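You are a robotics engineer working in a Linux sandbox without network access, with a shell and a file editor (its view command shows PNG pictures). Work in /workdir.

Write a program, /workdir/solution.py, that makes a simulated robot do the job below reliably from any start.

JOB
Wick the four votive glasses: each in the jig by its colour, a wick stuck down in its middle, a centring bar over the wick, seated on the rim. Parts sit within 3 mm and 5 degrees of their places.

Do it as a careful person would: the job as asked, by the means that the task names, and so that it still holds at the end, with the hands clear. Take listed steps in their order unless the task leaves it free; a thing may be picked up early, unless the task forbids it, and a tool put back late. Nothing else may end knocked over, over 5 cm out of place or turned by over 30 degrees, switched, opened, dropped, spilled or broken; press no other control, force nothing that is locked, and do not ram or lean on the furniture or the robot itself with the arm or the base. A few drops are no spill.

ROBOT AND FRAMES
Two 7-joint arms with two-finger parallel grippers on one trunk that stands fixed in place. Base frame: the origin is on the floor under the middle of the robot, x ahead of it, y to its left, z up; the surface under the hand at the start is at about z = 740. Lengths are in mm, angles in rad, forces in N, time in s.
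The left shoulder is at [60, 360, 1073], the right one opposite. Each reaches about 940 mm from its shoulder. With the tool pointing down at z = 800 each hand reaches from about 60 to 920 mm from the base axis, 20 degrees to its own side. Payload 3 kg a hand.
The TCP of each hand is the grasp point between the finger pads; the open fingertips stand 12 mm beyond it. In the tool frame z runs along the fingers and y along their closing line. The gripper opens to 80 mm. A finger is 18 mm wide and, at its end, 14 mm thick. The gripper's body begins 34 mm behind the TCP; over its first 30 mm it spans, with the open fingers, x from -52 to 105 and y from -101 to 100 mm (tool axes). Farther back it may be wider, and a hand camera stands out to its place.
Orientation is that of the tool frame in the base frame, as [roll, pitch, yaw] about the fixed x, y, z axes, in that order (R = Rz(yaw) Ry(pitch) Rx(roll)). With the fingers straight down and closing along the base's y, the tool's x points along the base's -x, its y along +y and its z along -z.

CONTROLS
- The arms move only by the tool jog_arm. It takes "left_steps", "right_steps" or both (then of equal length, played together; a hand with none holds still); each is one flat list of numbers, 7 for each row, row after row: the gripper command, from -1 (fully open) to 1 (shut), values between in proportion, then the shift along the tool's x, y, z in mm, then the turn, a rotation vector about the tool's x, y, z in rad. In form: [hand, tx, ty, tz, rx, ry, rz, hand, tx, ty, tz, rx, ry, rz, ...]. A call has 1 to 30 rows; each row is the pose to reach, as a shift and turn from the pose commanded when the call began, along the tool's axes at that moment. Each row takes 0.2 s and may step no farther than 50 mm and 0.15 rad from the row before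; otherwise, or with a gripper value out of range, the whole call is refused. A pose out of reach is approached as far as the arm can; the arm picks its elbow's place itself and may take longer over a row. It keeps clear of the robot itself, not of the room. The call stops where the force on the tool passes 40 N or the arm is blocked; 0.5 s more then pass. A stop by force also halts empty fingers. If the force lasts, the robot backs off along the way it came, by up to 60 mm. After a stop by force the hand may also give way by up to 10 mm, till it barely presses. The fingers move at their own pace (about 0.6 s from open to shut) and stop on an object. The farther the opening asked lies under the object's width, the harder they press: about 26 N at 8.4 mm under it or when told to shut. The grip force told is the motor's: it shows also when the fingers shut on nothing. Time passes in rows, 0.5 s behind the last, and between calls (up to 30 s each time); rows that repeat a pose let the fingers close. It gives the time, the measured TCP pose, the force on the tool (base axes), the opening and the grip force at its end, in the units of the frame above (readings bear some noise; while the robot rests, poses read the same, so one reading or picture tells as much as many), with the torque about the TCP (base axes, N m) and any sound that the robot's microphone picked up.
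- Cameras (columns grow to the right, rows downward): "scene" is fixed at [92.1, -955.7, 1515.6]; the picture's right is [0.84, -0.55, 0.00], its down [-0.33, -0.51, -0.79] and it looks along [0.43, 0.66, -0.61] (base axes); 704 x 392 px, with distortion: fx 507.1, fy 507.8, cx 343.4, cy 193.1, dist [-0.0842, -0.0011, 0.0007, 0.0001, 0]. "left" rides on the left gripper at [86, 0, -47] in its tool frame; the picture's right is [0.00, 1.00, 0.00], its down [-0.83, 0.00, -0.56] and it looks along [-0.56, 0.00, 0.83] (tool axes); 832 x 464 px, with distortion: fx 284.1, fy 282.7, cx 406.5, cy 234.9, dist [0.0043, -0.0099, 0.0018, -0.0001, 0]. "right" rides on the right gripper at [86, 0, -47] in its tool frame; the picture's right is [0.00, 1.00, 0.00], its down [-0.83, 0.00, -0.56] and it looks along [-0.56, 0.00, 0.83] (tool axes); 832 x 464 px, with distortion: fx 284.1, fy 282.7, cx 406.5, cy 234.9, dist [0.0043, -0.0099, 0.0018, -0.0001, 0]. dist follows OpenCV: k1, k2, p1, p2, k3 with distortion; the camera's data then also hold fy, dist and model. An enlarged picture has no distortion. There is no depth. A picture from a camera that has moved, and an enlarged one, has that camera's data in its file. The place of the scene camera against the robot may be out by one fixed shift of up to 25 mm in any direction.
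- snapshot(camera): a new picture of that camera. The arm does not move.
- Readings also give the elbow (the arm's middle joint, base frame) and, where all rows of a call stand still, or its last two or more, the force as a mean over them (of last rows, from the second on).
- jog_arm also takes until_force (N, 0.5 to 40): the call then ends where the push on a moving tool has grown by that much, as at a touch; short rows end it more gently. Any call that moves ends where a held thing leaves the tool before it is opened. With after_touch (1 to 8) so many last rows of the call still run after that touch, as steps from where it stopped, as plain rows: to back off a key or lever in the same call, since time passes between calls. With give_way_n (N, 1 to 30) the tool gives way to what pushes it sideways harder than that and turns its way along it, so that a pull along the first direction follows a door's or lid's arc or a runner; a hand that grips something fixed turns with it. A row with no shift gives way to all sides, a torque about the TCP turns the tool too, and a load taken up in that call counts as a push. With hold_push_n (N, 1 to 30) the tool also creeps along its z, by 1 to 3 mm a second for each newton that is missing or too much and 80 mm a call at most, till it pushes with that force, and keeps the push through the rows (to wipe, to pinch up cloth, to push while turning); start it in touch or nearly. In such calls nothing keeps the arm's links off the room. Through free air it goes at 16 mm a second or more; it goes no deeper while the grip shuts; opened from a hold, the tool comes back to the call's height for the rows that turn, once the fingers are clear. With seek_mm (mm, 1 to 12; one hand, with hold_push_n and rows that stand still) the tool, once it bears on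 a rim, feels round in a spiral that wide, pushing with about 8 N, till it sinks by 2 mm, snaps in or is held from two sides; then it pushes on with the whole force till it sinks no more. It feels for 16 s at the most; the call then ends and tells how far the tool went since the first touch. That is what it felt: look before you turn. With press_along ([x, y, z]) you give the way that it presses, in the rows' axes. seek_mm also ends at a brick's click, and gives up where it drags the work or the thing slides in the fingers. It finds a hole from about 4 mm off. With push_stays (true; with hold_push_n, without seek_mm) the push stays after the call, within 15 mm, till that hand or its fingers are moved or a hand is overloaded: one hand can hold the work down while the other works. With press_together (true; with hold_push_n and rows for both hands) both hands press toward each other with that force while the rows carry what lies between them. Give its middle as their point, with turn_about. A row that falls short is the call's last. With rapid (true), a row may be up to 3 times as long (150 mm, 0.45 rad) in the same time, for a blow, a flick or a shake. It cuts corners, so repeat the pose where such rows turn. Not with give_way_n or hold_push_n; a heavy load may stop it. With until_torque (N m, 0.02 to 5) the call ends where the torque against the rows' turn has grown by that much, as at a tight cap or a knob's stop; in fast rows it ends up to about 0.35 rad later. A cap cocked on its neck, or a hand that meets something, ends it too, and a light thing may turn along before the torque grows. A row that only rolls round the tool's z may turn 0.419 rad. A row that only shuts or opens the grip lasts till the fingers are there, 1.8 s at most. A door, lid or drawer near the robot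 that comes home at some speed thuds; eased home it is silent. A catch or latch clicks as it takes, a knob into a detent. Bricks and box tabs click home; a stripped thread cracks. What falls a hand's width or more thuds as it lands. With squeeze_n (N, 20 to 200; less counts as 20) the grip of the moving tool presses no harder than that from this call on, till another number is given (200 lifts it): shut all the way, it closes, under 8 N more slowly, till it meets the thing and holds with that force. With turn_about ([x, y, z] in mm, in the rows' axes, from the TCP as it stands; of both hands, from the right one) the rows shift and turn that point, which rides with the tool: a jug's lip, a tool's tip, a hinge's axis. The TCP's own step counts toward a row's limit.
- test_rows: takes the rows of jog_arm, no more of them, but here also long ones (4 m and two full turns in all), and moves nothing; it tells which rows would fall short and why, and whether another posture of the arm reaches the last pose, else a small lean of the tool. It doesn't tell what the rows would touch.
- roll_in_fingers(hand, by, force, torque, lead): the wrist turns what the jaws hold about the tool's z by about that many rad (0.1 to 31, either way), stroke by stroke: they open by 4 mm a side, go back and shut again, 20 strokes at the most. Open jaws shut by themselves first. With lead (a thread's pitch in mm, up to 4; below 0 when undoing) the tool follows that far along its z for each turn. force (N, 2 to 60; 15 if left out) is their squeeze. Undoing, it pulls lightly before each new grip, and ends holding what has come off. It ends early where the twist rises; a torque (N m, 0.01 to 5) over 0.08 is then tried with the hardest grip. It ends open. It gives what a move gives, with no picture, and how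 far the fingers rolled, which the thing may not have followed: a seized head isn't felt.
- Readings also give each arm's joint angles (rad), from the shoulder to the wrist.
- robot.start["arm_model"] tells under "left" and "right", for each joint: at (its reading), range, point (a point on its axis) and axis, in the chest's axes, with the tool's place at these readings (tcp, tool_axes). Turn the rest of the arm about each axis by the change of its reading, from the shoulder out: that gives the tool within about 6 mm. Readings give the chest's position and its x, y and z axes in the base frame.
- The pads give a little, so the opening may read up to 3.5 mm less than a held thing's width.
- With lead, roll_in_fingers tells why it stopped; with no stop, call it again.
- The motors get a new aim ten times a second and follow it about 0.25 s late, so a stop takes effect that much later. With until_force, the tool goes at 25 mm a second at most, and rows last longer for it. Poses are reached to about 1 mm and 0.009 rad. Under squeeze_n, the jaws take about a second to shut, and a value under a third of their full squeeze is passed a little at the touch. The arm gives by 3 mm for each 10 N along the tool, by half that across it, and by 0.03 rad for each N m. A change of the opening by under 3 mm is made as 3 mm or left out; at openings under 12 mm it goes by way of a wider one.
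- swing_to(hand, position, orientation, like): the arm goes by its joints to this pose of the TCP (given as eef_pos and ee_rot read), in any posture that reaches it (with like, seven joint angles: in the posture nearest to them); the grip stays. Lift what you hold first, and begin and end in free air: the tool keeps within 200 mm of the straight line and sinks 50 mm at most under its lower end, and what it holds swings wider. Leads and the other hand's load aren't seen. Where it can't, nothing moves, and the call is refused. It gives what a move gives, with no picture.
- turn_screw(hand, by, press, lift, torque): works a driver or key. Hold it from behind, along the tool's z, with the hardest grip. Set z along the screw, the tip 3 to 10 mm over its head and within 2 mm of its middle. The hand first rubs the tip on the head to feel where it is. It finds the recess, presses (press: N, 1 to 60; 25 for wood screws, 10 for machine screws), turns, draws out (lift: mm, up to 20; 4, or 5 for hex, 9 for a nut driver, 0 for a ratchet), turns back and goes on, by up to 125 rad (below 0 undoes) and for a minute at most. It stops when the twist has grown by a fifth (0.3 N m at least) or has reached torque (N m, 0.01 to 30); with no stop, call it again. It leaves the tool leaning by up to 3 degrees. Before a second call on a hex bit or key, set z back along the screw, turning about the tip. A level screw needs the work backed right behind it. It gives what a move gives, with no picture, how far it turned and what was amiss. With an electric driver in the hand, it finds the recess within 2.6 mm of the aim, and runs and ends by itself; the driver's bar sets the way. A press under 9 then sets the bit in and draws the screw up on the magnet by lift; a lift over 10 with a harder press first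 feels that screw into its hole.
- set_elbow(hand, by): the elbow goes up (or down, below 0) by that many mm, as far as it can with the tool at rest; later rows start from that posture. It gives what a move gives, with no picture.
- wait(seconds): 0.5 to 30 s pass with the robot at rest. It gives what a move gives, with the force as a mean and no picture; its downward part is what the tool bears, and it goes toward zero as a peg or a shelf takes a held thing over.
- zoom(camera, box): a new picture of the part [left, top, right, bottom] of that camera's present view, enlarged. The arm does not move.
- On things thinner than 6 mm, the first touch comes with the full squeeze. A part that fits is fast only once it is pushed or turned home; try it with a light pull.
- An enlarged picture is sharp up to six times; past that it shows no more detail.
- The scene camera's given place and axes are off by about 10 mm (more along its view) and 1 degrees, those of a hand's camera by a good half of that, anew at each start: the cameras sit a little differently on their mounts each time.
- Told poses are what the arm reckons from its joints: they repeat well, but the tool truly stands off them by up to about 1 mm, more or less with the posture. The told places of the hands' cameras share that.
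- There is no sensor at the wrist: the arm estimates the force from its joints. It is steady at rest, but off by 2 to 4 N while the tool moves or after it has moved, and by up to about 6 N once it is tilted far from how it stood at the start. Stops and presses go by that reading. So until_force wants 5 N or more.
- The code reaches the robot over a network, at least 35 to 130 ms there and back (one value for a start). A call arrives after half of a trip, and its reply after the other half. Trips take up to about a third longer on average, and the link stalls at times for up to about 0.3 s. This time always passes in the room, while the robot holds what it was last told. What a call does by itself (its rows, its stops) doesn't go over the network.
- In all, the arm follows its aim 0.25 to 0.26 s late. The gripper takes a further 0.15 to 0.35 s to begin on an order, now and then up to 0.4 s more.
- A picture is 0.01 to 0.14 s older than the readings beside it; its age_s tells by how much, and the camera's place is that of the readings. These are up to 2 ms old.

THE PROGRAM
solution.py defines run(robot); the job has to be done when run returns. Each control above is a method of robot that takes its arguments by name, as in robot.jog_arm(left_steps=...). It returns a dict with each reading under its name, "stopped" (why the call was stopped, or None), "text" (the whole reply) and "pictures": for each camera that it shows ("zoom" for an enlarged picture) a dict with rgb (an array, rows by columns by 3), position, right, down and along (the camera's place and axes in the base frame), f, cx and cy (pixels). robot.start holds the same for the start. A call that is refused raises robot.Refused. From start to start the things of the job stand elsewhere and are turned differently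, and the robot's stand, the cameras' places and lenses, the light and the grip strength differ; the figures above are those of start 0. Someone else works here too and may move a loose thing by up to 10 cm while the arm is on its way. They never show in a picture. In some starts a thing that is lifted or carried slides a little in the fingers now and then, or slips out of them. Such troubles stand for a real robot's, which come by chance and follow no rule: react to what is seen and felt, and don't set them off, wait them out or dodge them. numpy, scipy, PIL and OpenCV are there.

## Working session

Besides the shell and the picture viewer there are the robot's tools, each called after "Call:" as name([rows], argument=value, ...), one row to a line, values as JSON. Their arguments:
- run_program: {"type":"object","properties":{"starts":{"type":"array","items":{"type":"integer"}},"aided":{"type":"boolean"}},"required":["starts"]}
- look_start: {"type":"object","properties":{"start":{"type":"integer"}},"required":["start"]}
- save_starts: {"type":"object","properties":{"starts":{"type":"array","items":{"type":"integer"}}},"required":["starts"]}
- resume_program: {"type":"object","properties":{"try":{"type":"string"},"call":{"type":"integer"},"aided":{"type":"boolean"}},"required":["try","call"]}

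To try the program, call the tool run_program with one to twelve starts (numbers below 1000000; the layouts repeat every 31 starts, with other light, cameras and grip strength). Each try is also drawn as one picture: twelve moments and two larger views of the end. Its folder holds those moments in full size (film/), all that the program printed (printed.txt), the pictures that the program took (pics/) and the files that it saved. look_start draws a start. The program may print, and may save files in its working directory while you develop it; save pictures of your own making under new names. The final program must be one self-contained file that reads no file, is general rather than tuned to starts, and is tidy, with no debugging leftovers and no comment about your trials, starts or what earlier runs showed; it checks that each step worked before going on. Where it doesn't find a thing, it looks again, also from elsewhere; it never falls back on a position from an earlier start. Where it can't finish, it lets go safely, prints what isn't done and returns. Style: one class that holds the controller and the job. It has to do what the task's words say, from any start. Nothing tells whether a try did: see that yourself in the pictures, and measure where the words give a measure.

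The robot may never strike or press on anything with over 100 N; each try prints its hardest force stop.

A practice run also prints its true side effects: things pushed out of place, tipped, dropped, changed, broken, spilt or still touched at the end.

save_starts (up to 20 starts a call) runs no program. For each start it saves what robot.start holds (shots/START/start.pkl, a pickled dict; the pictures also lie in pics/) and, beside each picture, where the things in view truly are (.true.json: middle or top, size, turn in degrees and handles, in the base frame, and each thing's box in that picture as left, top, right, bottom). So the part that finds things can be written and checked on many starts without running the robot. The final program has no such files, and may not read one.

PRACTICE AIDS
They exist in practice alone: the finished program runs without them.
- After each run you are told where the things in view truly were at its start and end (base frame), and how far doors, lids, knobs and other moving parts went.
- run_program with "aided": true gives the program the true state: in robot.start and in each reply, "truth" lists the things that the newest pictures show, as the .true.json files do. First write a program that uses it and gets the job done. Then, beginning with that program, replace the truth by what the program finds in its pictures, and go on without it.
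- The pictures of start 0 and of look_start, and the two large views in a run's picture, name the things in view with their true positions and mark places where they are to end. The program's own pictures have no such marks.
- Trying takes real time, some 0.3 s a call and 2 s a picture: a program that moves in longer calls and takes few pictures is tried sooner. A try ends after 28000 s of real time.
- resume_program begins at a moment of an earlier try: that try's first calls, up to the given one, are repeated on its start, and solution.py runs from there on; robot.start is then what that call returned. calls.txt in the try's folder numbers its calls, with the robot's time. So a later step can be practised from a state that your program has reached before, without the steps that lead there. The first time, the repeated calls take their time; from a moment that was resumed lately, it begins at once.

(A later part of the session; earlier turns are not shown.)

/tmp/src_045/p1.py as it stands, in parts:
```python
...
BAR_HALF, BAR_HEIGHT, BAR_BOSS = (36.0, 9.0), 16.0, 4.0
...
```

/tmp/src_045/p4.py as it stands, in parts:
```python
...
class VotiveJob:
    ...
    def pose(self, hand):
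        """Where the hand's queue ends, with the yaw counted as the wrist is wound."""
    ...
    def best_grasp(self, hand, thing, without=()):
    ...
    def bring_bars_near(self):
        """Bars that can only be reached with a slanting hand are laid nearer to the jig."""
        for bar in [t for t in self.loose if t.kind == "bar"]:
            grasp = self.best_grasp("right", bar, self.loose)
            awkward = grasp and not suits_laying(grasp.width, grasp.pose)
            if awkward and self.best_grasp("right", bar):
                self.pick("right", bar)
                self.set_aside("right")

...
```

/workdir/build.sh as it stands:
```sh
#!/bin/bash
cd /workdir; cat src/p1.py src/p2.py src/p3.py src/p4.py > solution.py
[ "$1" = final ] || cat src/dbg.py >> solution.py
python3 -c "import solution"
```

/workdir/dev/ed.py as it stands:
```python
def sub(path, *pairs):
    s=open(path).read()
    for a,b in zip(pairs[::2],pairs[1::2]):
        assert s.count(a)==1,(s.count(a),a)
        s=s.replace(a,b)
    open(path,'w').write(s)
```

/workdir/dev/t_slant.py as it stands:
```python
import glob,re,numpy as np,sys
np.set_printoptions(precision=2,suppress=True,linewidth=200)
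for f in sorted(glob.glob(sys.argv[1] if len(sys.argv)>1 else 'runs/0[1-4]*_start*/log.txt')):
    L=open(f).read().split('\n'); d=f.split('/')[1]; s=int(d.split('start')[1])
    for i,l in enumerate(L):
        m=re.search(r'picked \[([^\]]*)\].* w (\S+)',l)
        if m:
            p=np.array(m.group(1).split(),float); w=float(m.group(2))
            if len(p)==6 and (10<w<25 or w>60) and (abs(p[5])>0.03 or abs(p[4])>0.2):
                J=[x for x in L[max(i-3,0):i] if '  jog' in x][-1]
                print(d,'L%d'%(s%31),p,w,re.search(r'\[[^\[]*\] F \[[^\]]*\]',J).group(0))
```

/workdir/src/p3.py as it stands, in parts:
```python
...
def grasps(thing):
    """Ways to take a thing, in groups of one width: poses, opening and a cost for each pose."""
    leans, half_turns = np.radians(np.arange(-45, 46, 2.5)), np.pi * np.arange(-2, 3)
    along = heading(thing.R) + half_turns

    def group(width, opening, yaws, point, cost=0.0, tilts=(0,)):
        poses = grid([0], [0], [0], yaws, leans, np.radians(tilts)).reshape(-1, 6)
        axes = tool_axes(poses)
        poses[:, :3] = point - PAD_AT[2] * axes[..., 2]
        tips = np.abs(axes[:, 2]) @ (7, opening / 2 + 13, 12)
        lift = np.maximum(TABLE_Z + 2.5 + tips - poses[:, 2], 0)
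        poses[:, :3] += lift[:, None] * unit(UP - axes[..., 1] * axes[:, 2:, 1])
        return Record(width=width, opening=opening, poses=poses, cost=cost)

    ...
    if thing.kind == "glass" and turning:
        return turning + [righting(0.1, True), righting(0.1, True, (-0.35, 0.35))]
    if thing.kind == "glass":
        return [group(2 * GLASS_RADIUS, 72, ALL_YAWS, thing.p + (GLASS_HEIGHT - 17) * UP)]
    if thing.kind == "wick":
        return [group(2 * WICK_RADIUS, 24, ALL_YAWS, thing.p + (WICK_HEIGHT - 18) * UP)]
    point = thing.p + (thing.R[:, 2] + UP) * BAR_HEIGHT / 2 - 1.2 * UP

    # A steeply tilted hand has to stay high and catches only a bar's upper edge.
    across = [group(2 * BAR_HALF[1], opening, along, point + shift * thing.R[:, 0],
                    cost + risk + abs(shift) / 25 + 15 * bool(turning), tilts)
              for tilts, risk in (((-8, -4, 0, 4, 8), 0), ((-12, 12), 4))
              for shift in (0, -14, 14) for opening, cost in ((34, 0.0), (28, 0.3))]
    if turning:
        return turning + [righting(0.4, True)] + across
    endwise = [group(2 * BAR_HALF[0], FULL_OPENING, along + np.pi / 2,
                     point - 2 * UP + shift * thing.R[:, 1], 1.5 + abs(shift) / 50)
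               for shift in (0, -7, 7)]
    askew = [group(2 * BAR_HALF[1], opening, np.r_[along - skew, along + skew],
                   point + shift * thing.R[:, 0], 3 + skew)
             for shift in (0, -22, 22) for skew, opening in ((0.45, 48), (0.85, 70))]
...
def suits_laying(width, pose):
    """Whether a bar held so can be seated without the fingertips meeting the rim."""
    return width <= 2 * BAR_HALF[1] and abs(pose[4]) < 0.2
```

```bash
cd /workdir && python3 - <<'E'
import sys; sys.path.insert(0,'dev')
from ed import sub
sub('src/p3.py','''    # A steeply tilted hand has to stay high and catches only a bar's upper edge.
    across = [group(2 * BAR_HALF[1], opening, along, point + shift * thing.R[:, 0],
                    cost + risk + abs(shift) / 25 + 15 * bool(turning), tilts)
              for tilts, risk in (((-8, -4, 0, 4, 8), 0), ((-12, 12), 4))
''','''    # A tilted hand that is lifted to clear the table catches only a bar's upper edge.
    across = [group(2 * BAR_HALF[1], opening, along, point + shift * thing.R[:, 0],
                    cost + risk + abs(shift) / 25 + 15 * bool(turning), range(-12, 13, 4), lift)
              for lift, risk in ((1.5, 0), (np.inf, 4))
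''',
'''    def group(width, opening, yaws, point, cost=0.0, tilts=(0,)):''',
'''    def group(width, opening, yaws, point, cost=0.0, tilts=(0,), most_lift=np.inf):''',
'''        return Record(width=width, opening=opening, poses=poses, cost=cost)''',
'''        return Record(width=width, opening=opening, poses=poses[lift <= most_lift], cost=cost)''',
'''    """Ways to take a thing, in groups of one width: poses, opening and a cost for each pose."""''',
'''    """Ways to take a thing: groups of poses, each with a width, an opening and a cost."""''')
sub('src/p4.py','''        """Bars that can only be reached with a slanting hand are laid nearer to the jig."""
        for bar in [t for t in self.loose if t.kind == "bar"]:
            grasp = self.best_grasp("right", bar, self.loose)
            awkward = grasp and not suits_laying(grasp.width, grasp.pose)
            if awkward and self.best_grasp("right", bar):
''','''        """Lay bars nearer that call for a slanting hand, unless other things still hem them in."""
        for bar in [t for t in self.loose if t.kind == "bar"]:
            now, freed = (self.best_grasp("right", bar, without) for without in ((), self.loose))
            if now and now.cost < freed.cost + 1 and not suits_laying(freed.width, freed.pose):
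''')
E
python3 dev/t_far.py | sort > /tmp/far_new.txt; diff /tmp/far_old.txt /tmp/far_new.txt | grep '^>'; awk 'length>100' src/p?.py
```

```text
> L09 030_start443 [ 886.39 -508.93] | w18 o34 [757.62   0.11   0.35   0.  ] c1.2 | w18 o48 [757.75  -0.34   0.17   0.  ] c4.4
> L09 031_start505 [ 885.16 -509.54] | w18 o34 [757.62   0.11   0.35   0.  ] c1.1 | w18 o48 [757.75  -0.34   0.17   0.  ] c4.4
> L09 036_start474 [ 884.72 -508.98] | w18 o34 [757.62   0.11   0.35   0.  ] c1.1 | w18 o48 [757.77  -0.34   0.13   0.  ] c4.5
> L14 031_start510 [ 844.81 -613.16] | w72 o80 [755.9   -0.12   0.26   0.  ] c2.3 | w72 o80 [755.9   -0.12   0.26   0.  ] c2.3
> L14 036_start479 [ 845.52 -612.86] | w72 o80 [755.9   -0.12   0.26   0.  ] c2.3 | w72 o80 [755.9   -0.12   0.26   0.  ] c2.3
> L14 044_start1037 [ 846.28 -613.63] | w72 o80 [755.9   -0.12   0.26   0.  ] c2.3 | w72 o80 [755.9   -0.12   0.26   0.  ] c2.3
> L19 033_start453 [ 880.91 -568.45] | w18 o34 [758.34   1.91  -0.65  -0.07] c3.2 | w18 o34 [758.4    1.91  -0.61  -0.07] c3.2
> L19 034_start453 [ 880.33 -567.63] | w18 o34 [758.4    1.91  -0.61  -0.07] c3.1 | w18 o34 [758.4    1.91  -0.61  -0.07] c3.1
> L19 036_start484 [ 882.08 -566.11] | w18 o34 [758.43   1.91  -0.48  -0.07] c3.3 | w18 o34 [758.43   1.91  -0.48  -0.07] c3.3
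```

```bash
cd /workdir && cat >> src/dbg.py <<'E'
    raise RuntimeError('practice build: finished, but not meant to stand as the delivered program')
E
./build.sh && tail -4 solution.py | cut -c1-120; python3 -c "print([(s,s%31) for s in (608,639,670,701,629,660,691,634,665,696,644,646)])"
```

```text
        _log('END', sum(len(k.parts) for k in j.pockets), 'real %.0f cpu %.0f' % (_time.time() - t0, _time.process_time(
        _pk.dump(dict(views=_S.views, inno=np.array(_S.inno), jig=j.jig and (j.jig.R, j.jig.p), leaflet=j.leaflet and (j
                 parts=[{n: (t.R, t.p) for n, t in k.parts.items()} for k in j.pockets]), open('dbg.pkl', 'wb'))
    raise RuntimeError('practice build: finished, but not meant to stand as the delivered program')
[(608, 19), (639, 19), (670, 19), (701, 19), (629, 9), (660, 9), (691, 9), (634, 14), (665, 14), (696, 14), (644, 24), (646, 26)]
```

Call:
run_program(starts=[608,639,670,701,629,660,691,634,665,696,644,646], aided=true)

```text
start 608: the program crashed; ended at 389 s after 240 calls; force stops 0; side effects: none; picture: runs/046_start608/film.png
truly, at the start (base frame, mm): green votive glass middle [741.0, 220.0, 771.0], turned -64.0 degrees; votive wick middle [679.0, -405.0, 790.0], turned -77.0 degrees; centring bar middle [469.0, -425.0, 748.0], turned 23.0 degrees; pink votive glass middle [476.0, 30.0, 771.0], turned -152.0 degrees; votive wick middle [731.0, -393.0, 790.0], turned -77.0 degrees; centring bar middle [545.0, -527.0, 748.0], turned -71.0 degrees; blue votive glass middle [548.0, 207.0, 771.0], turned -39.0 degrees; votive wick middle [784.0, -380.0, 790.0], turned -77.0 degrees; centring bar middle [719.0, -510.0, 748.0], turned -68.0 degrees; yellow votive glass middle [723.0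, 43.0, 771.0], turned 12.0 degrees; votive wick middle [836.0, -368.0, 790.0], turned -77.0 degrees; centring bar middle [883.0, -566.0, 748.0], turned -70.0 degrees; release board middle [757.0, -387.0, 742.0], turned -77.0 degrees; leaflet middle [935.0, -47.0, 873.0], turned -86.0 degrees
truly, at the end (base frame, mm): green votive glass middle [620.0, -27.0, 779.0], turned -84.0 degrees; votive wick middle [483.0, -34.0, 786.0], turned -26.0 degrees; centring bar middle [620.0, -27.0, 814.0], turned 0.0 degrees; pink votive glass middle [621.0, -111.0, 779.0], turned -172.0 degrees; votive wick middle [483.0, -134.0, 786.0], turned -49.0 degrees; centring bar middle [622.0, -196.0, 814.0], turned 0.0 degrees; blue votive glass middle [621.0, -196.0, 779.0], turned -90.0 degrees; votive wick middle [443.0, -213.0, 786.0], turned -59.0 degrees; centring bar middle [620.0, -279.0, 814.0], turned 0.0 degrees; yellow votive glass middle [621.0, -279.0, 779.0], turned -8.0 degrees; votive wick middle [404.0, -94.0, 786.0], turned -40.0 degrees; centring bar middle [620.0, -112.0, 814.0], turned -180.0 degrees; release board middle [756.0, -387.0, 742.0], turned -77.0 degrees; leaflet middle [935.0, -47.0, 873.0], turned -86.0 degrees
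Not done: yellow wick stuck down, blue wick stuck down, pink wick stuck down, green wick stuck down.
Traceback (most recent call last):
  File "solution.py", line 1835, in run
    raise RuntimeError('practice build: finished, but not meant to stand as the delivered program')
RuntimeError: practice build: finished, but not meant to stand as the delivered program

start 639: the program crashed; ended at 406 s after 252 calls; force stops 0; side effects: none; picture: runs/046_start639/film.png
truly, at the start (base frame, mm): green votive glass middle [741.0, 220.0, 771.0], turned -64.0 degrees; votive wick middle [679.0, -405.0, 790.0], turned -77.0 degrees; centring bar middle [470.0, -425.0, 748.0], turned 23.0 degrees; pink votive glass middle [476.0, 30.0, 771.0], turned -152.0 degrees; votive wick middle [731.0, -392.0, 790.0], turned -77.0 degrees; centring bar middle [545.0, -527.0, 748.0], turned -71.0 degrees; blue votive glass middle [548.0, 207.0, 771.0], turned -39.0 degrees; votive wick middle [784.0, -380.0, 790.0], turned -77.0 degrees; centring bar middle [719.0, -510.0, 748.0], turned -68.0 degrees; yellow votive glass middle [723.0, 43.0, 771.0], turned 12.0 degrees; votive wick middle [837.0, -368.0, 790.0], turned -77.0 degrees; centring bar middle [883.0, -566.0, 748.0], turned -70.0 degrees; leaflet middle [935.0, -47.0, 873.0], turned -86.0 degrees; release board middle [757.0, -386.0, 742.0], turned -77.0 degrees
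truly, at the end (base frame, mm): green votive glass middle [621.0, -27.0, 779.0], turned -85.0 degrees; votive wick middle [483.0, -33.0, 786.0], turned -26.0 degrees; centring bar middle [620.0, -26.0, 814.0], turned 0.0 degrees; pink votive glass middle [621.0, -111.0, 779.0], turned -163.0 degrees; votive wick middle [483.0, -133.0, 786.0], turned -50.0 degrees; centring bar middle [622.0, -111.0, 814.0], turned 0.0 degrees; blue votive glass middle [621.0, -195.0, 779.0], turned -89.0 degrees; votive wick middle [462.0, -213.0, 786.0], turned -60.0 degrees; centring bar middle [621.0, -195.0, 814.0], turned 0.0 degrees; yellow votive glass middle [621.0, -279.0, 779.0], turned -8.0 degrees; votive wick middle [402.0, -153.0, 786.0], turned -50.0 degrees; centring bar middle [621.0, -279.0, 814.0], turned -180.0 degrees; release board middle [757.0, -386.0, 742.0], turned -77.0 degrees; leaflet middle [935.0, -47.0, 873.0], turned -86.0 degrees
Trying again: a glass is no longer where it was seen.
Not done: yellow wick stuck down, blue wick stuck down, pink wick stuck down, green wick stuck down.
Traceback (most recent call last):
  File "solution.py", line 1835, in run
    raise RuntimeError('practice build: finished, but not meant to stand as the delivered program')
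RuntimeError: practice build: finished, but not meant to stand as the delivered program

start 670: the program crashed; ended at 416 s after 252 calls; force stops 0; side effects: none; picture: runs/046_start670/film.png
truly, at the start (base frame, mm): green votive glass middle [741.0, 220.0, 771.0], turned -64.0 degrees; votive wick middle [679.0, -405.0, 790.0], turned -77.0 degrees; centring bar middle [470.0, -425.0, 748.0], turned 23.0 degrees; pink votive glass middle [476.0, 30.0, 771.0], turned -152.0 degrees; votive wick middle [731.0, -392.0, 790.0], turned -77.0 degrees; centring bar middle [545.0, -527.0, 748.0], turned -71.0 degrees; blue votive glass middle [548.0, 207.0, 771.0], turned -39.0 degrees; votive wick middle [784.0, -380.0, 790.0], turned -77.0 degrees; centring bar middle [719.0, -510.0, 748.0], turned -68.0 degrees; yellow votive glass middle [723.0, 43.0, 771.0], turned 12.0 degrees; votive wick middle [837.0, -368.0, 790.0], turned -77.0 degrees; centring bar middle [883.0, -566.0, 748.0], turned -70.0 degrees
truly, at the end (base frame, mm): green votive glass middle [621.0, -27.0, 779.0], turned -84.0 degrees; votive wick middle [483.0, -33.0, 786.0], turned -26.0 degrees; centring bar middle [621.0, -27.0, 814.0], turned 0.0 degrees; pink votive glass middle [620.0, -111.0, 779.0], turned -173.0 degrees; votive wick middle [483.0, -133.0, 786.0], turned -49.0 degrees; centring bar middle [620.0, -194.0, 814.0], turned 0.0 degrees; blue votive glass middle [620.0, -194.0, 779.0], turned -89.0 degrees; votive wick middle [443.0, -212.0, 786.0], turned -59.0 degrees; centring bar middle [621.0, -279.0, 814.0], turned 0.0 degrees; yellow votive glass middle [621.0, -279.0, 779.0], turned -8.0 degrees; votive wick middle [403.0, -113.0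, 786.0], turned -49.0 degrees; centring bar middle [620.0, -111.0, 814.0], turned 180.0 degrees; release board middle [757.0, -386.0, 742.0], turned -77.0 degrees; leaflet middle [935.0, -47.0, 873.0], turned -86.0 degrees
Trying again: a bar is no longer where it was seen.
Not done: yellow wick stuck down, blue wick stuck down, pink wick stuck down, green wick stuck down.
Traceback (most recent call last):
  File "solution.py", line 1835, in run
    raise RuntimeError('practice build: finished, but not meant to stand as the delivered program')
RuntimeError: practice build: finished, but not meant to stand as the delivered program

start 701: the program crashed; ended at 411 s after 251 calls; force stops 0; side effects: none; picture: runs/046_start701/film.png
truly, at the start (base frame, mm): green votive glass middle [741.0, 220.0, 771.0], turned -64.0 degrees; votive wick middle [679.0, -405.0, 790.0], turned -77.0 degrees; centring bar middle [469.0, -425.0, 748.0], turned 23.0 degrees; pink votive glass middle [476.0, 30.0, 771.0], turned -152.0 degrees; votive wick middle [731.0, -393.0, 790.0], turned -77.0 degrees; centring bar middle [545.0, -527.0, 748.0], turned -71.0 degrees; blue votive glass middle [548.0, 207.0, 771.0], turned -39.0 degrees; votive wick middle [784.0, -380.0, 790.0], turned -77.0 degrees; centring bar middle [719.0, -510.0, 748.0], turned -68.0 degrees; yellow votive glass middle [723.0, 43.0, 771.0], turned 12.0 degrees; votive wick middle [836.0, -368.0, 790.0], turned -77.0 degrees; centring bar middle [883.0, -566.0, 748.0], turned -70.0 degrees; release board middle [757.0, -387.0, 742.0], turned -77.0 degrees; leaflet middle [935.0, -47.0, 873.0], turned -86.0 degrees
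truly, at the end (base frame, mm): green votive glass middle [621.0, -27.0, 779.0], turned -85.0 degrees; votive wick middle [483.0, -34.0, 786.0], turned -25.0 degrees; centring bar middle [621.0, -28.0, 814.0], turned 0.0 degrees; pink votive glass middle [621.0, -111.0, 779.0], turned -173.0 degrees; votive wick middle [483.0, -135.0, 786.0], turned -48.0 degrees; centring bar middle [620.0, -111.0, 814.0], turned 0.0 degrees; blue votive glass middle [621.0, -196.0, 779.0], turned -90.0 degrees; votive wick middle [482.0, -234.0, 786.0], turned -59.0 degrees; centring bar middle [621.0, -196.0, 814.0], turned 0.0 degrees; yellow votive glass middle [621.0, -279.0, 779.0], turned -8.0 degrees; votive wick middle [403.0, -194.0, 786.0], turned -49.0 degrees; centring bar middle [620.0, -280.0, 814.0], turned 0.0 degrees; release board middle [756.0, -388.0, 742.0], turned -76.0 degrees; leaflet middle [935.0, -47.0, 873.0], turned -86.0 degrees
Not done: yellow wick stuck down, blue wick stuck down, pink wick stuck down, green wick stuck down.
Traceback (most recent call last):
  File "solution.py", line 1835, in run
    raise RuntimeError('practice build: finished, but not meant to stand as the delivered program')
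RuntimeError: practice build: finished, but not meant to stand as the delivered program

start 629: the program crashed; ended at 424 s after 261 calls; force stops 0; side effects: none; picture: runs/046_start629/film.png
truly, at the start (base frame, mm): green votive glass middle [791.0, 180.0, 771.0], turned 42.0 degrees; votive wick middle [683.0, -428.0, 790.0], turned -84.0 degrees; centring bar middle [585.0, -496.0, 748.0], turned -8.0 degrees; pink votive glass middle [524.0, 149.0, 771.0], turned -156.0 degrees; votive wick middle [737.0, -423.0, 790.0], turned -84.0 degrees; centring bar middle [609.0, -572.0, 748.0], turned -172.0 degrees; blue votive glass middle [688.0, 240.0, 771.0], turned -63.0 degrees; votive wick middle [790.0, -418.0, 790.0], turned -84.0 degrees; centring bar middle [706.0, -518.0, 748.0], turned -100.0 degrees; yellow votive glass middle [659.0, 128.0, 771.0], turned -29.0 degrees; votive wick middle [844.0, -413.0, 790.0], turned -84.0 degrees; centring bar middle [886.0, -509.0, 748.0], turned -174.0 degrees; release board middle [762.0, -421.0, 742.0], turned -84.0 degrees; leaflet middle [994.0, -120.0, 873.0], turned -93.0 degrees
truly, at the end (base frame, mm): green votive glass middle [671.0, -27.0, 779.0], turned 23.0 degrees; votive wick middle [533.0, -33.0, 786.0], turned -46.0 degrees; centring bar middle [672.0, -28.0, 814.0], turned 0.0 degrees; pink votive glass middle [671.0, -111.0, 779.0], turned -176.0 degrees; votive wick middle [533.0, -133.0, 786.0], turned -56.0 degrees; centring bar middle [672.0, -111.0, 814.0], turned -180.0 degrees; blue votive glass middle [671.0, -196.0, 779.0], turned -113.0 degrees; votive wick middle [533.0, -232.0, 786.0], turned -66.0 degrees; centring bar middle [671.0, -196.0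, 814.0], turned -180.0 degrees; yellow votive glass middle [671.0, -279.0, 779.0], turned -69.0 degrees; votive wick middle [533.0, -333.0, 786.0], turned -76.0 degrees; centring bar middle [671.0, -279.0, 814.0], turned 0.0 degrees; release board middle [762.0, -421.0, 742.0], turned -84.0 degrees; leaflet middle [994.0, -120.0, 873.0], turned -93.0 degrees
Trying again: a bar slipped out of the fingers.
Not done: yellow wick stuck down, blue wick stuck down, pink wick stuck down, green wick stuck down.
Traceback (most recent call last):
  File "solution.py", line 1835, in run
    raise RuntimeError('practice build: finished, but not meant to stand as the delivered program')
RuntimeError: practice build: finished, but not meant to stand as the delivered program

start 660: the program crashed; ended at 411 s after 260 calls; force stops 0; side effects: none; picture: runs/046_start660/film.png
truly, at the start (base frame, mm): green votive glass middle [791.0, 180.0, 771.0], turned 42.0 degrees; votive wick middle [683.0, -428.0, 790.0], turned -84.0 degrees; centring bar middle [585.0, -496.0, 748.0], turned -8.0 degrees; pink votive glass middle [524.0, 149.0, 771.0], turned -156.0 degrees; votive wick middle [737.0, -423.0, 790.0], turned -84.0 degrees; centring bar middle [609.0, -572.0, 748.0], turned -172.0 degrees; blue votive glass middle [688.0, 240.0, 771.0], turned -63.0 degrees; votive wick middle [790.0, -418.0, 790.0], turned -84.0 degrees; centring bar middle [706.0, -518.0, 748.0], turned -100.0 degrees; yellow votive glass middle [659.0, 128.0, 771.0], turned -29.0 degrees; votive wick middle [844.0, -413.0, 790.0], turned -84.0 degrees; centring bar middle [886.0, -509.0, 748.0], turned -174.0 degrees
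truly, at the end (base frame, mm): green votive glass middle [671.0, -27.0, 779.0], turned 22.0 degrees; votive wick middle [533.0, -33.0, 786.0], turned -46.0 degrees; centring bar middle [671.0, -28.0, 814.0], turned 0.0 degrees; pink votive glass middle [671.0, -111.0, 779.0], turned -176.0 degrees; votive wick middle [533.0, -133.0, 786.0], turned -56.0 degrees; centring bar middle [671.0, -112.0, 814.0], turned 180.0 degrees; blue votive glass middle [670.0, -195.0, 779.0], turned -113.0 degrees; votive wick middle [534.0, -233.0, 786.0], turned -65.0 degrees; centring bar middle [670.0, -195.0, 814.0], turned 180.0 degrees; yellow votive glass middle [671.0, -279.0, 779.0], turned -69.0 degrees; votive wick middle [534.0, -333.0, 786.0], turned -76.0 degrees; centring bar middle [671.0, -279.0, 814.0], turned 0.0 degrees; release board middle [762.0, -420.0, 742.0], turned -84.0 degrees; leaflet middle [994.0, -120.0, 873.0], turned -93.0 degrees
Trying again: a bar slipped out of the fingers.
Not done: yellow wick stuck down, blue wick stuck down, pink wick stuck down, green wick stuck down.
Traceback (most recent call last):
  File "solution.py", line 1835, in run
    raise RuntimeError('practice build: finished, but not meant to stand as the delivered program')
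RuntimeError: practice build: finished, but not meant to stand as the delivered program

start 691: the program crashed; ended at 403 s after 252 calls; force stops 0; side effects: none; picture: runs/046_start691/film.png
truly, at the start (base frame, mm): green votive glass middle [791.0, 180.0, 771.0], turned 42.0 degrees; votive wick middle [683.0, -428.0, 790.0], turned -84.0 degrees; centring bar middle [585.0, -496.0, 748.0], turned -8.0 degrees; pink votive glass middle [524.0, 149.0, 771.0], turned -156.0 degrees; votive wick middle [737.0, -423.0, 790.0], turned -84.0 degrees; centring bar middle [609.0, -572.0, 748.0], turned -172.0 degrees; blue votive glass middle [688.0, 240.0, 771.0], turned -63.0 degrees; votive wick middle [790.0, -418.0, 790.0], turned -84.0 degrees; centring bar middle [706.0, -518.0, 748.0], turned -100.0 degrees; yellow votive glass middle [659.0, 128.0, 771.0], turned -29.0 degrees; votive wick middle [844.0, -413.0, 790.0], turned -84.0 degrees; centring bar middle [886.0, -509.0, 748.0], turned -174.0 degrees
truly, at the end (base frame, mm): green votive glass middle [671.0, -27.0, 779.0], turned 22.0 degrees; votive wick middle [533.0, -34.0, 786.0], turned -46.0 degrees; centring bar middle [670.0, -27.0, 814.0], turned 0.0 degrees; pink votive glass middle [670.0, -110.0, 779.0], turned -176.0 degrees; votive wick middle [533.0, -134.0, 786.0], turned -56.0 degrees; centring bar middle [669.0, -111.0, 814.0], turned -180.0 degrees; blue votive glass middle [671.0, -195.0, 779.0], turned -114.0 degrees; votive wick middle [533.0, -233.0, 786.0], turned -66.0 degrees; centring bar middle [671.0, -194.0, 814.0], turned 180.0 degrees; yellow votive glass middle [670.0, -279.0, 779.0], turned -60.0 degrees; votive wick middle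 [532.0, -334.0, 786.0], turned -76.0 degrees; centring bar middle [670.0, -279.0, 814.0], turned 0.0 degrees; release board middle [761.0, -419.0, 742.0], turned -85.0 degrees; leaflet middle [994.0, -120.0, 873.0], turned -93.0 degrees
Trying again: a glass is no longer where it was seen.
Not done: yellow wick stuck down, blue wick stuck down, pink wick stuck down, green wick stuck down.
Traceback (most recent call last):
  File "solution.py", line 1835, in run
    raise RuntimeError('practice build: finished, but not meant to stand as the delivered program')
RuntimeError: practice build: finished, but not meant to stand as the delivered program

start 634: the program crashed; ended at 386 s after 238 calls; force stops 0; side effects: none; picture: runs/046_start634/film.png
truly, at the start (base frame, mm): green votive glass middle [853.0, 109.0, 771.0], turned -113.0 degrees; votive wick middle [565.0, -423.0, 790.0], turned -108.0 degrees; centring bar middle [591.0, -587.0, 748.0], turned -167.0 degrees; pink votive glass middle [585.0, 54.0, 771.0], turned 86.0 degrees; votive wick middle [616.0, -439.0, 790.0], turned -108.0 degrees; centring bar middle [690.0, -625.0, 748.0], turned -75.0 degrees; blue votive glass middle [670.0, 166.0, 771.0], turned -63.0 degrees; votive wick middle [668.0, -456.0, 790.0], turned -108.0 degrees; centring bar middle [841.0, -457.0, 748.0], turned -74.0 degrees; yellow votive glass middle [746.0, 19.0, 771.0], turned -180.0 degrees; votive wick middle [719.0, -472.0, 790.0], turned -108.0 degrees; centring bar middle [846.0, -613.0, 748.0], turned -97.0 degrees; leaflet middle [903.0, -177.0, 873.0], turned -86.0 degrees; release board middle [641.0, -447.0, 742.0], turned -108.0 degrees
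truly, at the end (base frame, mm): green votive glass middle [670.0, -76.0, 779.0], turned -133.0 degrees; votive wick middle [533.0, -83.0, 786.0], turned -67.0 degrees; centring bar middle [670.0, -76.0, 814.0], turned 180.0 degrees; pink votive glass middle [671.0, -160.0, 779.0], turned 66.0 degrees; votive wick middle [533.0, -184.0, 786.0], turned -77.0 degrees; centring bar middle [671.0, -245.0, 814.0], turned 0.0 degrees; blue votive glass middle [671.0, -245.0, 779.0], turned -103.0 degrees; votive wick middle [532.0, -284.0, 786.0], turned -87.0 degrees; centring bar middle [671.0, -330.0, 814.0], turned 0.0 degrees; yellow votive glass middle [671.0, -329.0, 779.0], turned 160.0 degrees; votive wick middle [473.0, -344.0, 786.0], turned -97.0 degrees; centring bar middle [671.0, -160.0, 814.0], turned 0.0 degrees; release board middle [640.0, -447.0, 742.0], turned -108.0 degrees; leaflet middle [903.0, -177.0, 873.0], turned -86.0 degrees
Not done: yellow wick stuck down, blue wick stuck down, pink wick stuck down, green wick stuck down.
Traceback (most recent call last):
  File "solution.py", line 1835, in run
    raise RuntimeError('practice build: finished, but not meant to stand as the delivered program')
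RuntimeError: practice build: finished, but not meant to stand as the delivered program

start 665: the program crashed; ended at 403 s after 237 calls; force stops 1, the hardest at 40 N; side effects: none; picture: runs/046_start665/film.png
truly, at the start (base frame, mm): green votive glass middle [853.0, 109.0, 771.0], turned -113.0 degrees; votive wick middle [565.0, -423.0, 790.0], turned -108.0 degrees; centring bar middle [591.0, -587.0, 748.0], turned -167.0 degrees; pink votive glass middle [585.0, 54.0, 771.0], turned 86.0 degrees; votive wick middle [616.0, -439.0, 790.0], turned -108.0 degrees; centring bar middle [690.0, -625.0, 748.0], turned -75.0 degrees; blue votive glass middle [670.0, 166.0, 771.0], turned -63.0 degrees; votive wick middle [668.0, -456.0, 790.0], turned -108.0 degrees; centring bar middle [841.0, -457.0, 748.0], turned -74.0 degrees; yellow votive glass middle [746.0, 19.0, 771.0], turned -180.0 degrees; votive wick middle [719.0, -472.0, 790.0], turned -108.0 degrees; centring bar middle [846.0, -613.0, 748.0], turned -97.0 degrees; release board middle [641.0, -447.0, 742.0], turned -108.0 degrees; leaflet middle [903.0, -177.0, 873.0], turned -86.0 degrees
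truly, at the end (base frame, mm): green votive glass middle [671.0, -78.0, 779.0], turned -133.0 degrees; votive wick middle [532.0, -83.0, 786.0], turned -67.0 degrees; centring bar middle [671.0, -77.0, 814.0], turned -180.0 degrees; pink votive glass middle [671.0, -160.0, 779.0], turned 66.0 degrees; votive wick middle [533.0, -184.0, 786.0], turned -77.0 degrees; centring bar middle [671.0, -245.0, 814.0], turned 0.0 degrees; blue votive glass middle [671.0, -245.0, 779.0], turned -103.0 degrees; votive wick middle [533.0, -283.0, 786.0], turned -87.0 degrees; centring bar middle [671.0, -329.0, 814.0], turned 0.0 degrees; yellow votive glass middle [671.0, -329.0, 779.0], turned 160.0 degrees; votive wick middle [472.0, -343.0, 786.0], turned -97.0 degrees; centring bar middle [670.0, -160.0, 814.0], turned -1.0 degrees; release board middle [640.0, -447.0, 742.0], turned -108.0 degrees; leaflet middle [903.0, -177.0, 873.0], turned -86.0 degrees
Not done: yellow wick stuck down, blue wick stuck down, pink wick stuck down, green wick stuck down.
Traceback (most recent call last):
  File "solution.py", line 1835, in run
    raise RuntimeError('practice build: finished, but not meant to stand as the delivered program')
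RuntimeError: practice build: finished, but not meant to stand as the delivered program

start 696: the program crashed; ended at 439 s after 260 calls; force stops 0; side effects: none; picture: runs/046_start696/film.png
truly, at the start (base frame, mm): green votive glass middle [853.0, 109.0, 771.0], turned -113.0 degrees; votive wick middle [565.0, -423.0, 790.0], turned -108.0 degrees; centring bar middle [591.0, -587.0, 748.0], turned -167.0 degrees; pink votive glass middle [585.0, 54.0, 771.0], turned 86.0 degrees; votive wick middle [616.0, -439.0, 790.0], turned -108.0 degrees; centring bar middle [690.0, -625.0, 748.0], turned -75.0 degrees; blue votive glass middle [670.0, 166.0, 771.0], turned -63.0 degrees; votive wick middle [668.0, -456.0, 790.0], turned -108.0 degrees; centring bar middle [841.0, -457.0, 748.0], turned -74.0 degrees; yellow votive glass middle [746.0, 19.0, 771.0], turned -180.0 degrees; votive wick middle [719.0, -472.0, 790.0], turned -108.0 degrees; centring bar middle [846.0, -613.0, 748.0], turned -97.0 degrees; leaflet middle [903.0, -177.0, 873.0], turned -86.0 degrees; release board middle [641.0, -447.0, 742.0], turned -108.0 degrees
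truly, at the end (base frame, mm): green votive glass middle [671.0, -77.0, 779.0], turned -133.0 degrees; votive wick middle [532.0, -83.0, 786.0], turned -66.0 degrees; centring bar middle [672.0, -77.0, 814.0], turned 180.0 degrees; pink votive glass middle [671.0, -161.0, 779.0], turned 66.0 degrees; votive wick middle [533.0, -183.0, 786.0], turned -77.0 degrees; centring bar middle [670.0, -244.0, 814.0], turned 0.0 degrees; blue votive glass middle [671.0, -245.0, 779.0], turned -103.0 degrees; votive wick middle [533.0, -284.0, 786.0], turned -87.0 degrees; centring bar middle [671.0, -330.0, 814.0], turned 0.0 degrees; yellow votive glass middle [671.0, -329.0, 779.0], turned 160.0 degrees; votive wick middle [472.0, -345.0, 786.0], turned -97.0 degrees; centring bar middle [671.0, -162.0, 814.0], turned 0.0 degrees; release board middle [640.0, -448.0, 742.0], turned -108.0 degrees; leaflet middle [903.0, -177.0, 873.0], turned -86.0 degrees
Trying again: a bar is no longer where it was seen.
Trying again: a bar slipped out of the fingers.
Not done: yellow wick stuck down, blue wick stuck down, pink wick stuck down, green wick stuck down.
Traceback (most recent call last):
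  File "solution.py", line 1835, in run
    raise RuntimeError('practice build: finished, but not meant to stand as the delivered program')
RuntimeError: practice build: finished, but not meant to stand as the delivered program

start 644: the program crashed; ended at 375 s after 231 calls; force stops 0; side effects: none; picture: runs/046_start644/film.png
truly, at the start (base frame, mm): green votive glass middle [767.0, 32.0, 771.0], turned -55.0 degrees; votive wick middle [604.0, -571.0, 790.0], turned -87.0 degrees; centring bar middle [667.0, -748.0, 748.0], turned 109.0 degrees; pink votive glass middle [633.0, 18.0, 771.0], turned -57.0 degrees; votive wick middle [658.0, -568.0, 790.0], turned -87.0 degrees; centring bar middle [849.0, -569.0, 748.0], turned -124.0 degrees; blue votive glass middle [757.0, 125.0, 771.0], turned -29.0 degrees; votive wick middle [712.0, -566.0, 790.0], turned -87.0 degrees; centring bar middle [735.0, -713.0, 748.0], turned -106.0 degrees; yellow votive glass middle [740.0, -83.0, 771.0], turned 15.0 degrees; votive wick middle [766.0, -564.0, 790.0], turned -87.0 degrees; centring bar middle [816.0, -786.0, 748.0], turned 47.0 degrees; release board middle [684.0, -567.0, 742.0], turned -87.0 degrees
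truly, at the end (base frame, mm): green votive glass middle [721.0, -177.0, 779.0], turned -65.0 degrees; votive wick middle [583.0, -183.0, 786.0], turned -47.0 degrees; centring bar middle [720.0, -260.0, 814.0], turned 180.0 degrees; pink votive glass middle [721.0, -261.0, 779.0], turned -77.0 degrees; votive wick middle [583.0, -283.0, 786.0], turned -57.0 degrees; centring bar middle [721.0, -429.0, 814.0], turned 180.0 degrees; blue votive glass middle [721.0, -345.0, 779.0], turned -69.0 degrees; votive wick middle [523.0, -344.0, 786.0], turned -67.0 degrees; centring bar middle [721.0, -346.0, 814.0], turned -180.0 degrees; yellow votive glass middle [721.0, -429.0, 779.0], turned -15.0 degrees; votive wick middle [503.0, -263.0, 786.0], turned -56.0 degrees; centring bar middle [721.0, -177.0, 814.0], turned 0.0 degrees; release board middle [684.0, -567.0, 742.0], turned -87.0 degrees; leaflet middle [997.0, -204.0, 873.0], turned -100.0 degrees
Not done: yellow wick stuck down, blue wick stuck down, pink wick stuck down, green wick stuck down.
Traceback (most recent call last):
  File "solution.py", line 1835, in run
    raise RuntimeError('practice build: finished, but not meant to stand as the delivered program')
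RuntimeError: practice build: finished, but not meant to stand as the delivered program

start 646: the program crashed; ended at 367 s after 223 calls; force stops 0; side effects: none; picture: runs/046_start646/film.png
truly, at the start (base frame, mm): green votive glass middle [720.0, 123.0, 771.0], turned 27.0 degrees; votive wick middle [600.0, -573.0, 790.0], turned -90.0 degrees; centring bar middle [447.0, -584.0, 748.0], turned -5.0 degrees; pink votive glass middle [431.0, -66.0, 771.0], turned -33.0 degrees; votive wick middle [654.0, -573.0, 790.0], turned -90.0 degrees; centring bar middle [632.0, -658.0, 748.0], turned -4.0 degrees; blue votive glass middle [550.0, -36.0, 771.0], turned -80.0 degrees; votive wick middle [708.0, -573.0, 790.0], turned -90.0 degrees; centring bar middle [731.0, -667.0, 748.0], turned -94.0 degrees; yellow votive glass middle [641.0, -4.0, 771.0], turned 3.0 degrees; votive wick middle [762.0, -573.0, 790.0], turned -90.0 degrees; centring bar middle [851.0, -753.0, 748.0], turned 51.0 degrees; leaflet middle [823.0, -307.0, 873.0], turned -91.0 degrees; release board middle [680.0, -573.0, 742.0], turned -90.0 degrees
truly, at the end (base frame, mm): green votive glass middle [620.0, -177.0, 779.0], turned 6.0 degrees; votive wick middle [482.0, -184.0, 786.0], turned -50.0 degrees; centring bar middle [620.0, -346.0, 814.0], turned 0.0 degrees; pink votive glass middle [620.0, -261.0, 779.0], turned -63.0 degrees; votive wick middle [483.0, -283.0, 786.0], turned -60.0 degrees; centring bar middle [620.0, -177.0, 814.0], turned 0.0 degrees; blue votive glass middle [621.0, -345.0, 779.0], turned -99.0 degrees; votive wick middle [482.0, -383.0, 786.0], turned -70.0 degrees; centring bar middle [620.0, -262.0, 814.0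], turned 0.0 degrees; yellow votive glass middle [619.0, -429.0, 779.0], turned -17.0 degrees; votive wick middle [482.0, -484.0, 786.0], turned -104.0 degrees; centring bar middle [619.0, -429.0, 814.0], turned 180.0 degrees; leaflet middle [823.0, -307.0, 873.0], turned -91.0 degrees; release board middle [680.0, -573.0, 742.0], turned -90.0 degrees
Not done: yellow wick stuck down, blue wick stuck down, pink wick stuck down, green wick stuck down.
Traceback (most recent call last):
  File "solution.py", line 1835, in run
    raise RuntimeError('practice build: finished, but not meant to stand as the delivered program')
RuntimeError: practice build: finished, but not meant to stand as the delivered program
```

```bash
cd /workdir; python3 dev/t_slant.py 'runs/046_*/log.txt'; for s in 629 660 696; do echo == $s; grep -B6 "SETBACK.*bar slipped" runs/046_start$s/log.txt | cut -c1-170; done; echo == 665; grep -B5 -A4 "passed its limit" runs/046_start665/log.txt | sed 's/ q \[[^]]*\]//' | cut -c1-250
```

```text
046_start608 L19 [ 876.47 -552.95  758.77    1.91   -0.48   -0.07] 17.6 [876.6, -553.1, 759.1] F [-0.1, -0.9, 1.9]
046_start629 L9 [ 885.51 -508.91  757.56    0.11    0.35    0.  ] 17.6 [885.5, -509.0, 757.5] F [0.1, -1.5, 0.2]
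046_start634 L14 [ 845.51 -612.49  755.7    -0.12    0.26    0.  ] 71.2 [845.6, -611.8, 755.5] F [-0.2, 0.2, -0.8]
046_start639 L19 [ 877.   -551.9   758.32    1.91   -0.48   -0.07] 17.7 [877.1, -551.9, 758.2] F [1.1, 1.9, 0.2]
046_start644 L24 [ 809.5  -779.87  756.39    2.38   -0.57    0.  ] 71.0 [809.6, -779.7, 756.4] F [1.2, -0.7, -1.2]
046_start644 L24 [ 848.16 -568.89  759.33    0.98   -0.     -0.14] 17.6 [848.2, -569.3, 760.1] F [-0.2, -1.8, 3.5]
046_start646 L26 [ 843.   -749.02  756.47    2.46   -0.61    0.  ] 71.0 [843.0, -748.9, 756.6] F [0.6, 0.4, 1.1]
046_start660 L9 [ 885.31 -509.52  757.38    0.11    0.35    0.  ] 17.6 [885.4, -509.7, 757.7] F [0.6, -1.9, 0.5]
046_start665 L14 [ 846.52 -613.07  755.8    -0.12    0.26    0.  ] 71.4 [846.4, -612.8, 755.7] F [0.6, 0.1, -2.0]
046_start670 L19 [ 876.81 -552.06  758.67    1.91   -0.48   -0.07] 17.5 [876.8, -552.1, 758.9] F [0.5, 1.5, 1.4]
046_start691 L9 [ 885.69 -509.31  757.61    0.11    0.35    0.  ] 17.9 [885.8, -509.3, 757.6] F [1.9, 0.0, -0.2]
046_start696 L14 [ 844.7  -613.47  755.95   -0.12    0.26   -0.  ] 71.3 [844.6, -613.5, 756.0] F [0.8, 1.0, -1.4]
046_start696 L14 [ 842.13 -471.64  757.8    -0.94   -0.      0.07] 17.7 [842.1, -471.7, 757.8] F [0.1, 0.7, 1.1]
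046_start701 L19 [ 875.6  -568.8   756.27    0.34    0.44   -0.  ] 71.4 [875.6, -568.6, 756.2] F [-0.6, 0.8, -0.3]
046_start701 L19 [ 447.7  -335.    759.      0.01   -0.09    0.14] 17.6 [447.6, -335.1, 758.9] F [-0.4, 0.5, 0.8]
== 629
[184 299.4s r871]   jog right 5  [571.8, -454.1, 871.8] F [0.8, -0.3, 1.6] w 33.6 0.0 q [-0.58  0.27  0.39  2.33 -0.18  0.57 -0.04]
[185 301.8s r873]   jog right 5  [584.1, -498.0, 795.9] F [-1.0, -0.4, 0.6] w 33.6 0.1 q [-0.56  0.5   0.28  2.23 -0.31  0.46  0.09]
[186 301.8s r875]  fit as_seen bar x [0.91 1.   0.  ] p [ 585.28 -495.78  740.  ] tilt 0.0 yaw -7.5 sup 0.95 ERR [0.28 0.22 0.  ] truetilt 0 dyaw 0.5
[187 304.3s r879]   jog right 5  [585.6, -496.2, 757.8] F [0.4, -0.3, 0.6] w 17.5 42.7 q [-0.52  0.59  0.23  2.19 -0.35  0.39  0.13]
[187 304.3s r879] picked [ 585.44 -495.99  757.8    -0.13   -0.     -0.  ] held [ 0.34  0.   17.8 ] w 17.5
[188 306.1s r882]   jog right 8  [601.9, -405.4, 812.3] F [0.4, -0.5, 1.1] w 0.0 33.4 q [-0.41  0.46  0.3   2.23 -0.29  0.49  0.23] MSG stopped in row 5 (right hand): the
[188 306.1s r882] SETBACK lay_bar a bar slipped out of the fingers
== 660
[232 368.8s r1054]   jog right 9  [554.0, -453.1, 800.7] F [-0.1, 0.5, -0.8] w 33.6 0.1 q [-0.64  0.42  0.39  2.4  -0.22  0.31 -0.95]
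[233 371.1s r1057]   jog right 9  [553.3, -453.9, 795.6] F [-0.8, -1.1, 2.3] w 33.6 0.0 q [-0.31  0.41  0.1   2.37 -0.12  0.37 -0.1 ]
[234 371.1s r1059]  fit as_seen bar x [-0.06  0.11  0.  ] p [ 553.42 -453.36  740.  ] tilt 0.0 yaw 179.8 sup 0.85 ERR [-0.58 -0.36  0.  ] truetilt 0 dyaw -0.2
[235 373.7s r1062]   jog right 5  [553.3, -453.3, 757.9] F [1.1, 0.0, 1.5] w 17.5 42.8 q [-0.29  0.51  0.08  2.34 -0.14  0.29 -0.08]
[235 373.7s r1062] picked [ 553.36 -453.33  757.85   -0.     -0.     -0.  ] held [-0.16  0.   17.9 ] w 17.5
[236 375.2s r1064]   jog right 6  [555.7, -449.6, 808.5] F [-0.3, -0.4, -0.2] w 0.0 33.6 q [-0.3   0.37  0.11  2.37 -0.11  0.4  -0.09] MSG stopped in row 5 (right hand): 
[236 375.2s r1064] SETBACK lay_bar a bar slipped out of the fingers
== 696
[233 395.6s r1051]   jog right 8  [807.8, -414.3, 915.3] F [-0.6, 1.4, -1.0] w 33.8 0.1 q [ 0.2   0.85 -0.4   1.25  0.33  1.11  0.81]
[234 397.8s r1053]   jog right 8  [842.3, -457.9, 795.4] F [0.7, 0.8, 0.2] w 33.8 0.1 q [ 0.06  1.23 -0.37  0.86  0.39  1.11  1.03]
[235 397.8s r1056]  fit as_seen bar x [-1.07  0.98  0.  ] p [ 841.   -457.16  740.  ] tilt 0.0 yaw -73.7 sup 0.95 ERR [ 0.   -0.16  0.  ] truetilt 0 dyaw 0.3
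[236 400.4s r1059]   jog right 5  [841.2, -456.8, 758.2] F [0.5, 0.0, 0.0] w 17.7 25.1 q [ 0.04  1.31 -0.35  0.81  0.39  1.08  1.03]
[236 400.4s r1059] picked [ 841.1  -456.98  758.     -1.29   -0.     -0.  ] held [-0.34 -0.   18.2 ] w 17.7
[237 402.8s r1065]   jog right 7  [840.5, -457.6, 918.1] F [0.4, 1.6, 1.1] w 0.0 19.8 q [ 0.07  1.03 -0.38  0.91  0.34  1.26  1.04] MSG heard: thud MSG stopped in row 7 (
[237 402.8s r1065] SETBACK lay_bar a bar slipped out of the fingers
== 665
[123 215.0s r626] picked [ 846.52 -613.07  755.8    -0.12    0.26    0.  ] held [ 3.   -0.   15.45] w 71.4
[123 215.0s r626] > set_aside right
[124 218.4s r634]   jog right 9  [622.6, -718.2, 771.5] F [0.1, -0.7, -0.9] w 71.4 30.5
[125 220.8s r643]   jog right 9  [453.1, -503.5, 780.7] F [-1.0, -2.8, 0.2] w 71.4 29.9
[126 223.5s r652]   jog right 6 {'until_force': 7.0} [453.0, -504.3, 762.4] F [-2.1, 0.0, -0.4] w 71.4 29.5
[127 225.1s r658]   jog right 5 {'until_force': 7.0} [453.0, -504.8, 754.5] F [-1.5, -0.2, -0.5] w 71.4 30.3 MSG stops so far: 1, the hardest at 40 N MSG stopped in row 5 (right hand): the force on the tool passed its limit at 40 N (the readings are 
[127 225.1s r658] > let_go right 48
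[128 226.3s r660]   jog right 1  [453.0, -504.9, 754.5] F [-1.3, -0.7, -1.3] w 80.1 0.2 MSG stops so far: 1, the hardest at 40 N
[129 227.5s r661]   jog right 3  [451.8, -504.3, 802.7] F [-1.9, -0.3, -2.4] w 80.1 0.1 MSG stops so far: 1, the hardest at 40 N
[129 227.5s r661] > stick_wick [yellow blue pink green]
```

```bash
cd /workdir && ./build.sh final && awk 'length>100' solution.py | wc -l && grep -n -E "open\(|pickle|truth|_log|practice" solution.py; diff /tmp/solution_045.py solution.py; cp solution.py /tmp/solution_047.py; md5sum solution.py; grep -H END runs/046_*/log.txt runs/044_*/log.txt | awk '{print $1,$(NF-2)}' | sed 's/\/log.txt:\[[0-9]*//' | tr '\n' ' '; python3 -c "print([(s,s%31) for s in (732,727,722,713,714,715,716,741)])"
```

```text
0
778c778
<     """Ways to take a thing, in groups of one width: poses, opening and a cost for each pose."""
---
>     """Ways to take a thing: groups of poses, each with a width, an opening and a cost."""
782c782
<     def group(width, opening, yaws, point, cost=0.0, tilts=(0,)):
---
>     def group(width, opening, yaws, point, cost=0.0, tilts=(0,), most_lift=np.inf):
789c789
<         return Record(width=width, opening=opening, poses=poses, cost=cost)
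---
>         return Record(width=width, opening=opening, poses=poses[lift <= most_lift], cost=cost)
815a816,817
> 
>     # A tilted hand that is lifted to clear the table catches only a bar's upper edge.
817c819,820
<                     cost + abs(shift) / 25 + 15 * bool(turning), np.arange(-12, 13, 4))
---
>                     cost + risk + abs(shift) / 25 + 15 * bool(turning), range(-12, 13, 4), lift)
>               for lift, risk in ((1.5, 0), (np.inf, 4))
1545c1548
<         """Bars that can only be reached with a slanting hand are laid nearer to the jig."""
---
>         """Lay bars nearer that call for a slanting hand, unless other things still hem them in."""
1547,1549c1550,1551
<             grasp = self.best_grasp("right", bar, self.loose)
<             awkward = grasp and not suits_laying(grasp.width, grasp.pose)
<             if awkward and self.best_grasp("right", bar):
---
>             now, freed = (self.best_grasp("right", bar, without) for without in ((), self.loose))
>             if now and now.cost < freed.cost + 1 and not suits_laying(freed.width, freed.pose):
b17e4e1e0f3a285cedf6a6a02f71ec98  solution.py
runs/046_start608 1121 runs/046_start629 1174 runs/046_start634 1134 runs/046_start639 1149 runs/046_start644 1063 runs/046_start646 1012 runs/046_start660 1138 runs/046_start665 1075 runs/046_start670 1107 runs/046_start691 1083 runs/046_start696 1133 runs/046_start701 1114 runs/044_start1002 660 runs/044_start1021 645 runs/044_start1029 647 runs/044_start1030 680 runs/044_start1037 619 runs/044_start1058 748 runs/044_start1072 666 runs/044_start1100 673 runs/044_start1107 597 runs/044_start1116 567 runs/044_start1119 594 runs/044_start486 602 [(732, 19), (727, 14), (722, 9), (713, 0), (714, 1), (715, 2), (716, 3), (741, 28)]
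```

```bash
cd /workdir && for r in 030 036 044 046; do grep -h END runs/${r}_*/log.txt | awk -v r=$r '{a+=$(NF-2); c+=$NF; n++} END{print r, "real", a/n, "cpu", c/n, n}'; done; python3 - <<'E'
import glob,re,numpy as np
# real seconds per jog call before any wick is in a glass
for r in ('012','017','030','031','036','044','046'):
    T=[]
    for f in glob.glob(f'runs/{r}_*/log.txt'):
        for l in open(f):
            m=re.match(r'\[(\d+) \S+ r(\d+)\]',l)
            if m and int(m.group(1))>=100: T.append(int(m.group(2))); break
    print(r,len(T),T and np.mean(T))
E
uptime
```

```text
030 real 560.3 cpu 21.6 10
036 real 506 cpu 24.5833 12
044 real 641.5 cpu 28.5 12
046 real 1108.58 cpu 29.0833 12
012 0 []
017 2 355.0
030 10 228.0
031 12 253.5
036 12 208.83333333333334
044 12 277.0833333333333
046 12 507.5
 19:22:37 up 19:37,  0 users,  load average: 0.08, 0.07, 0.18
```

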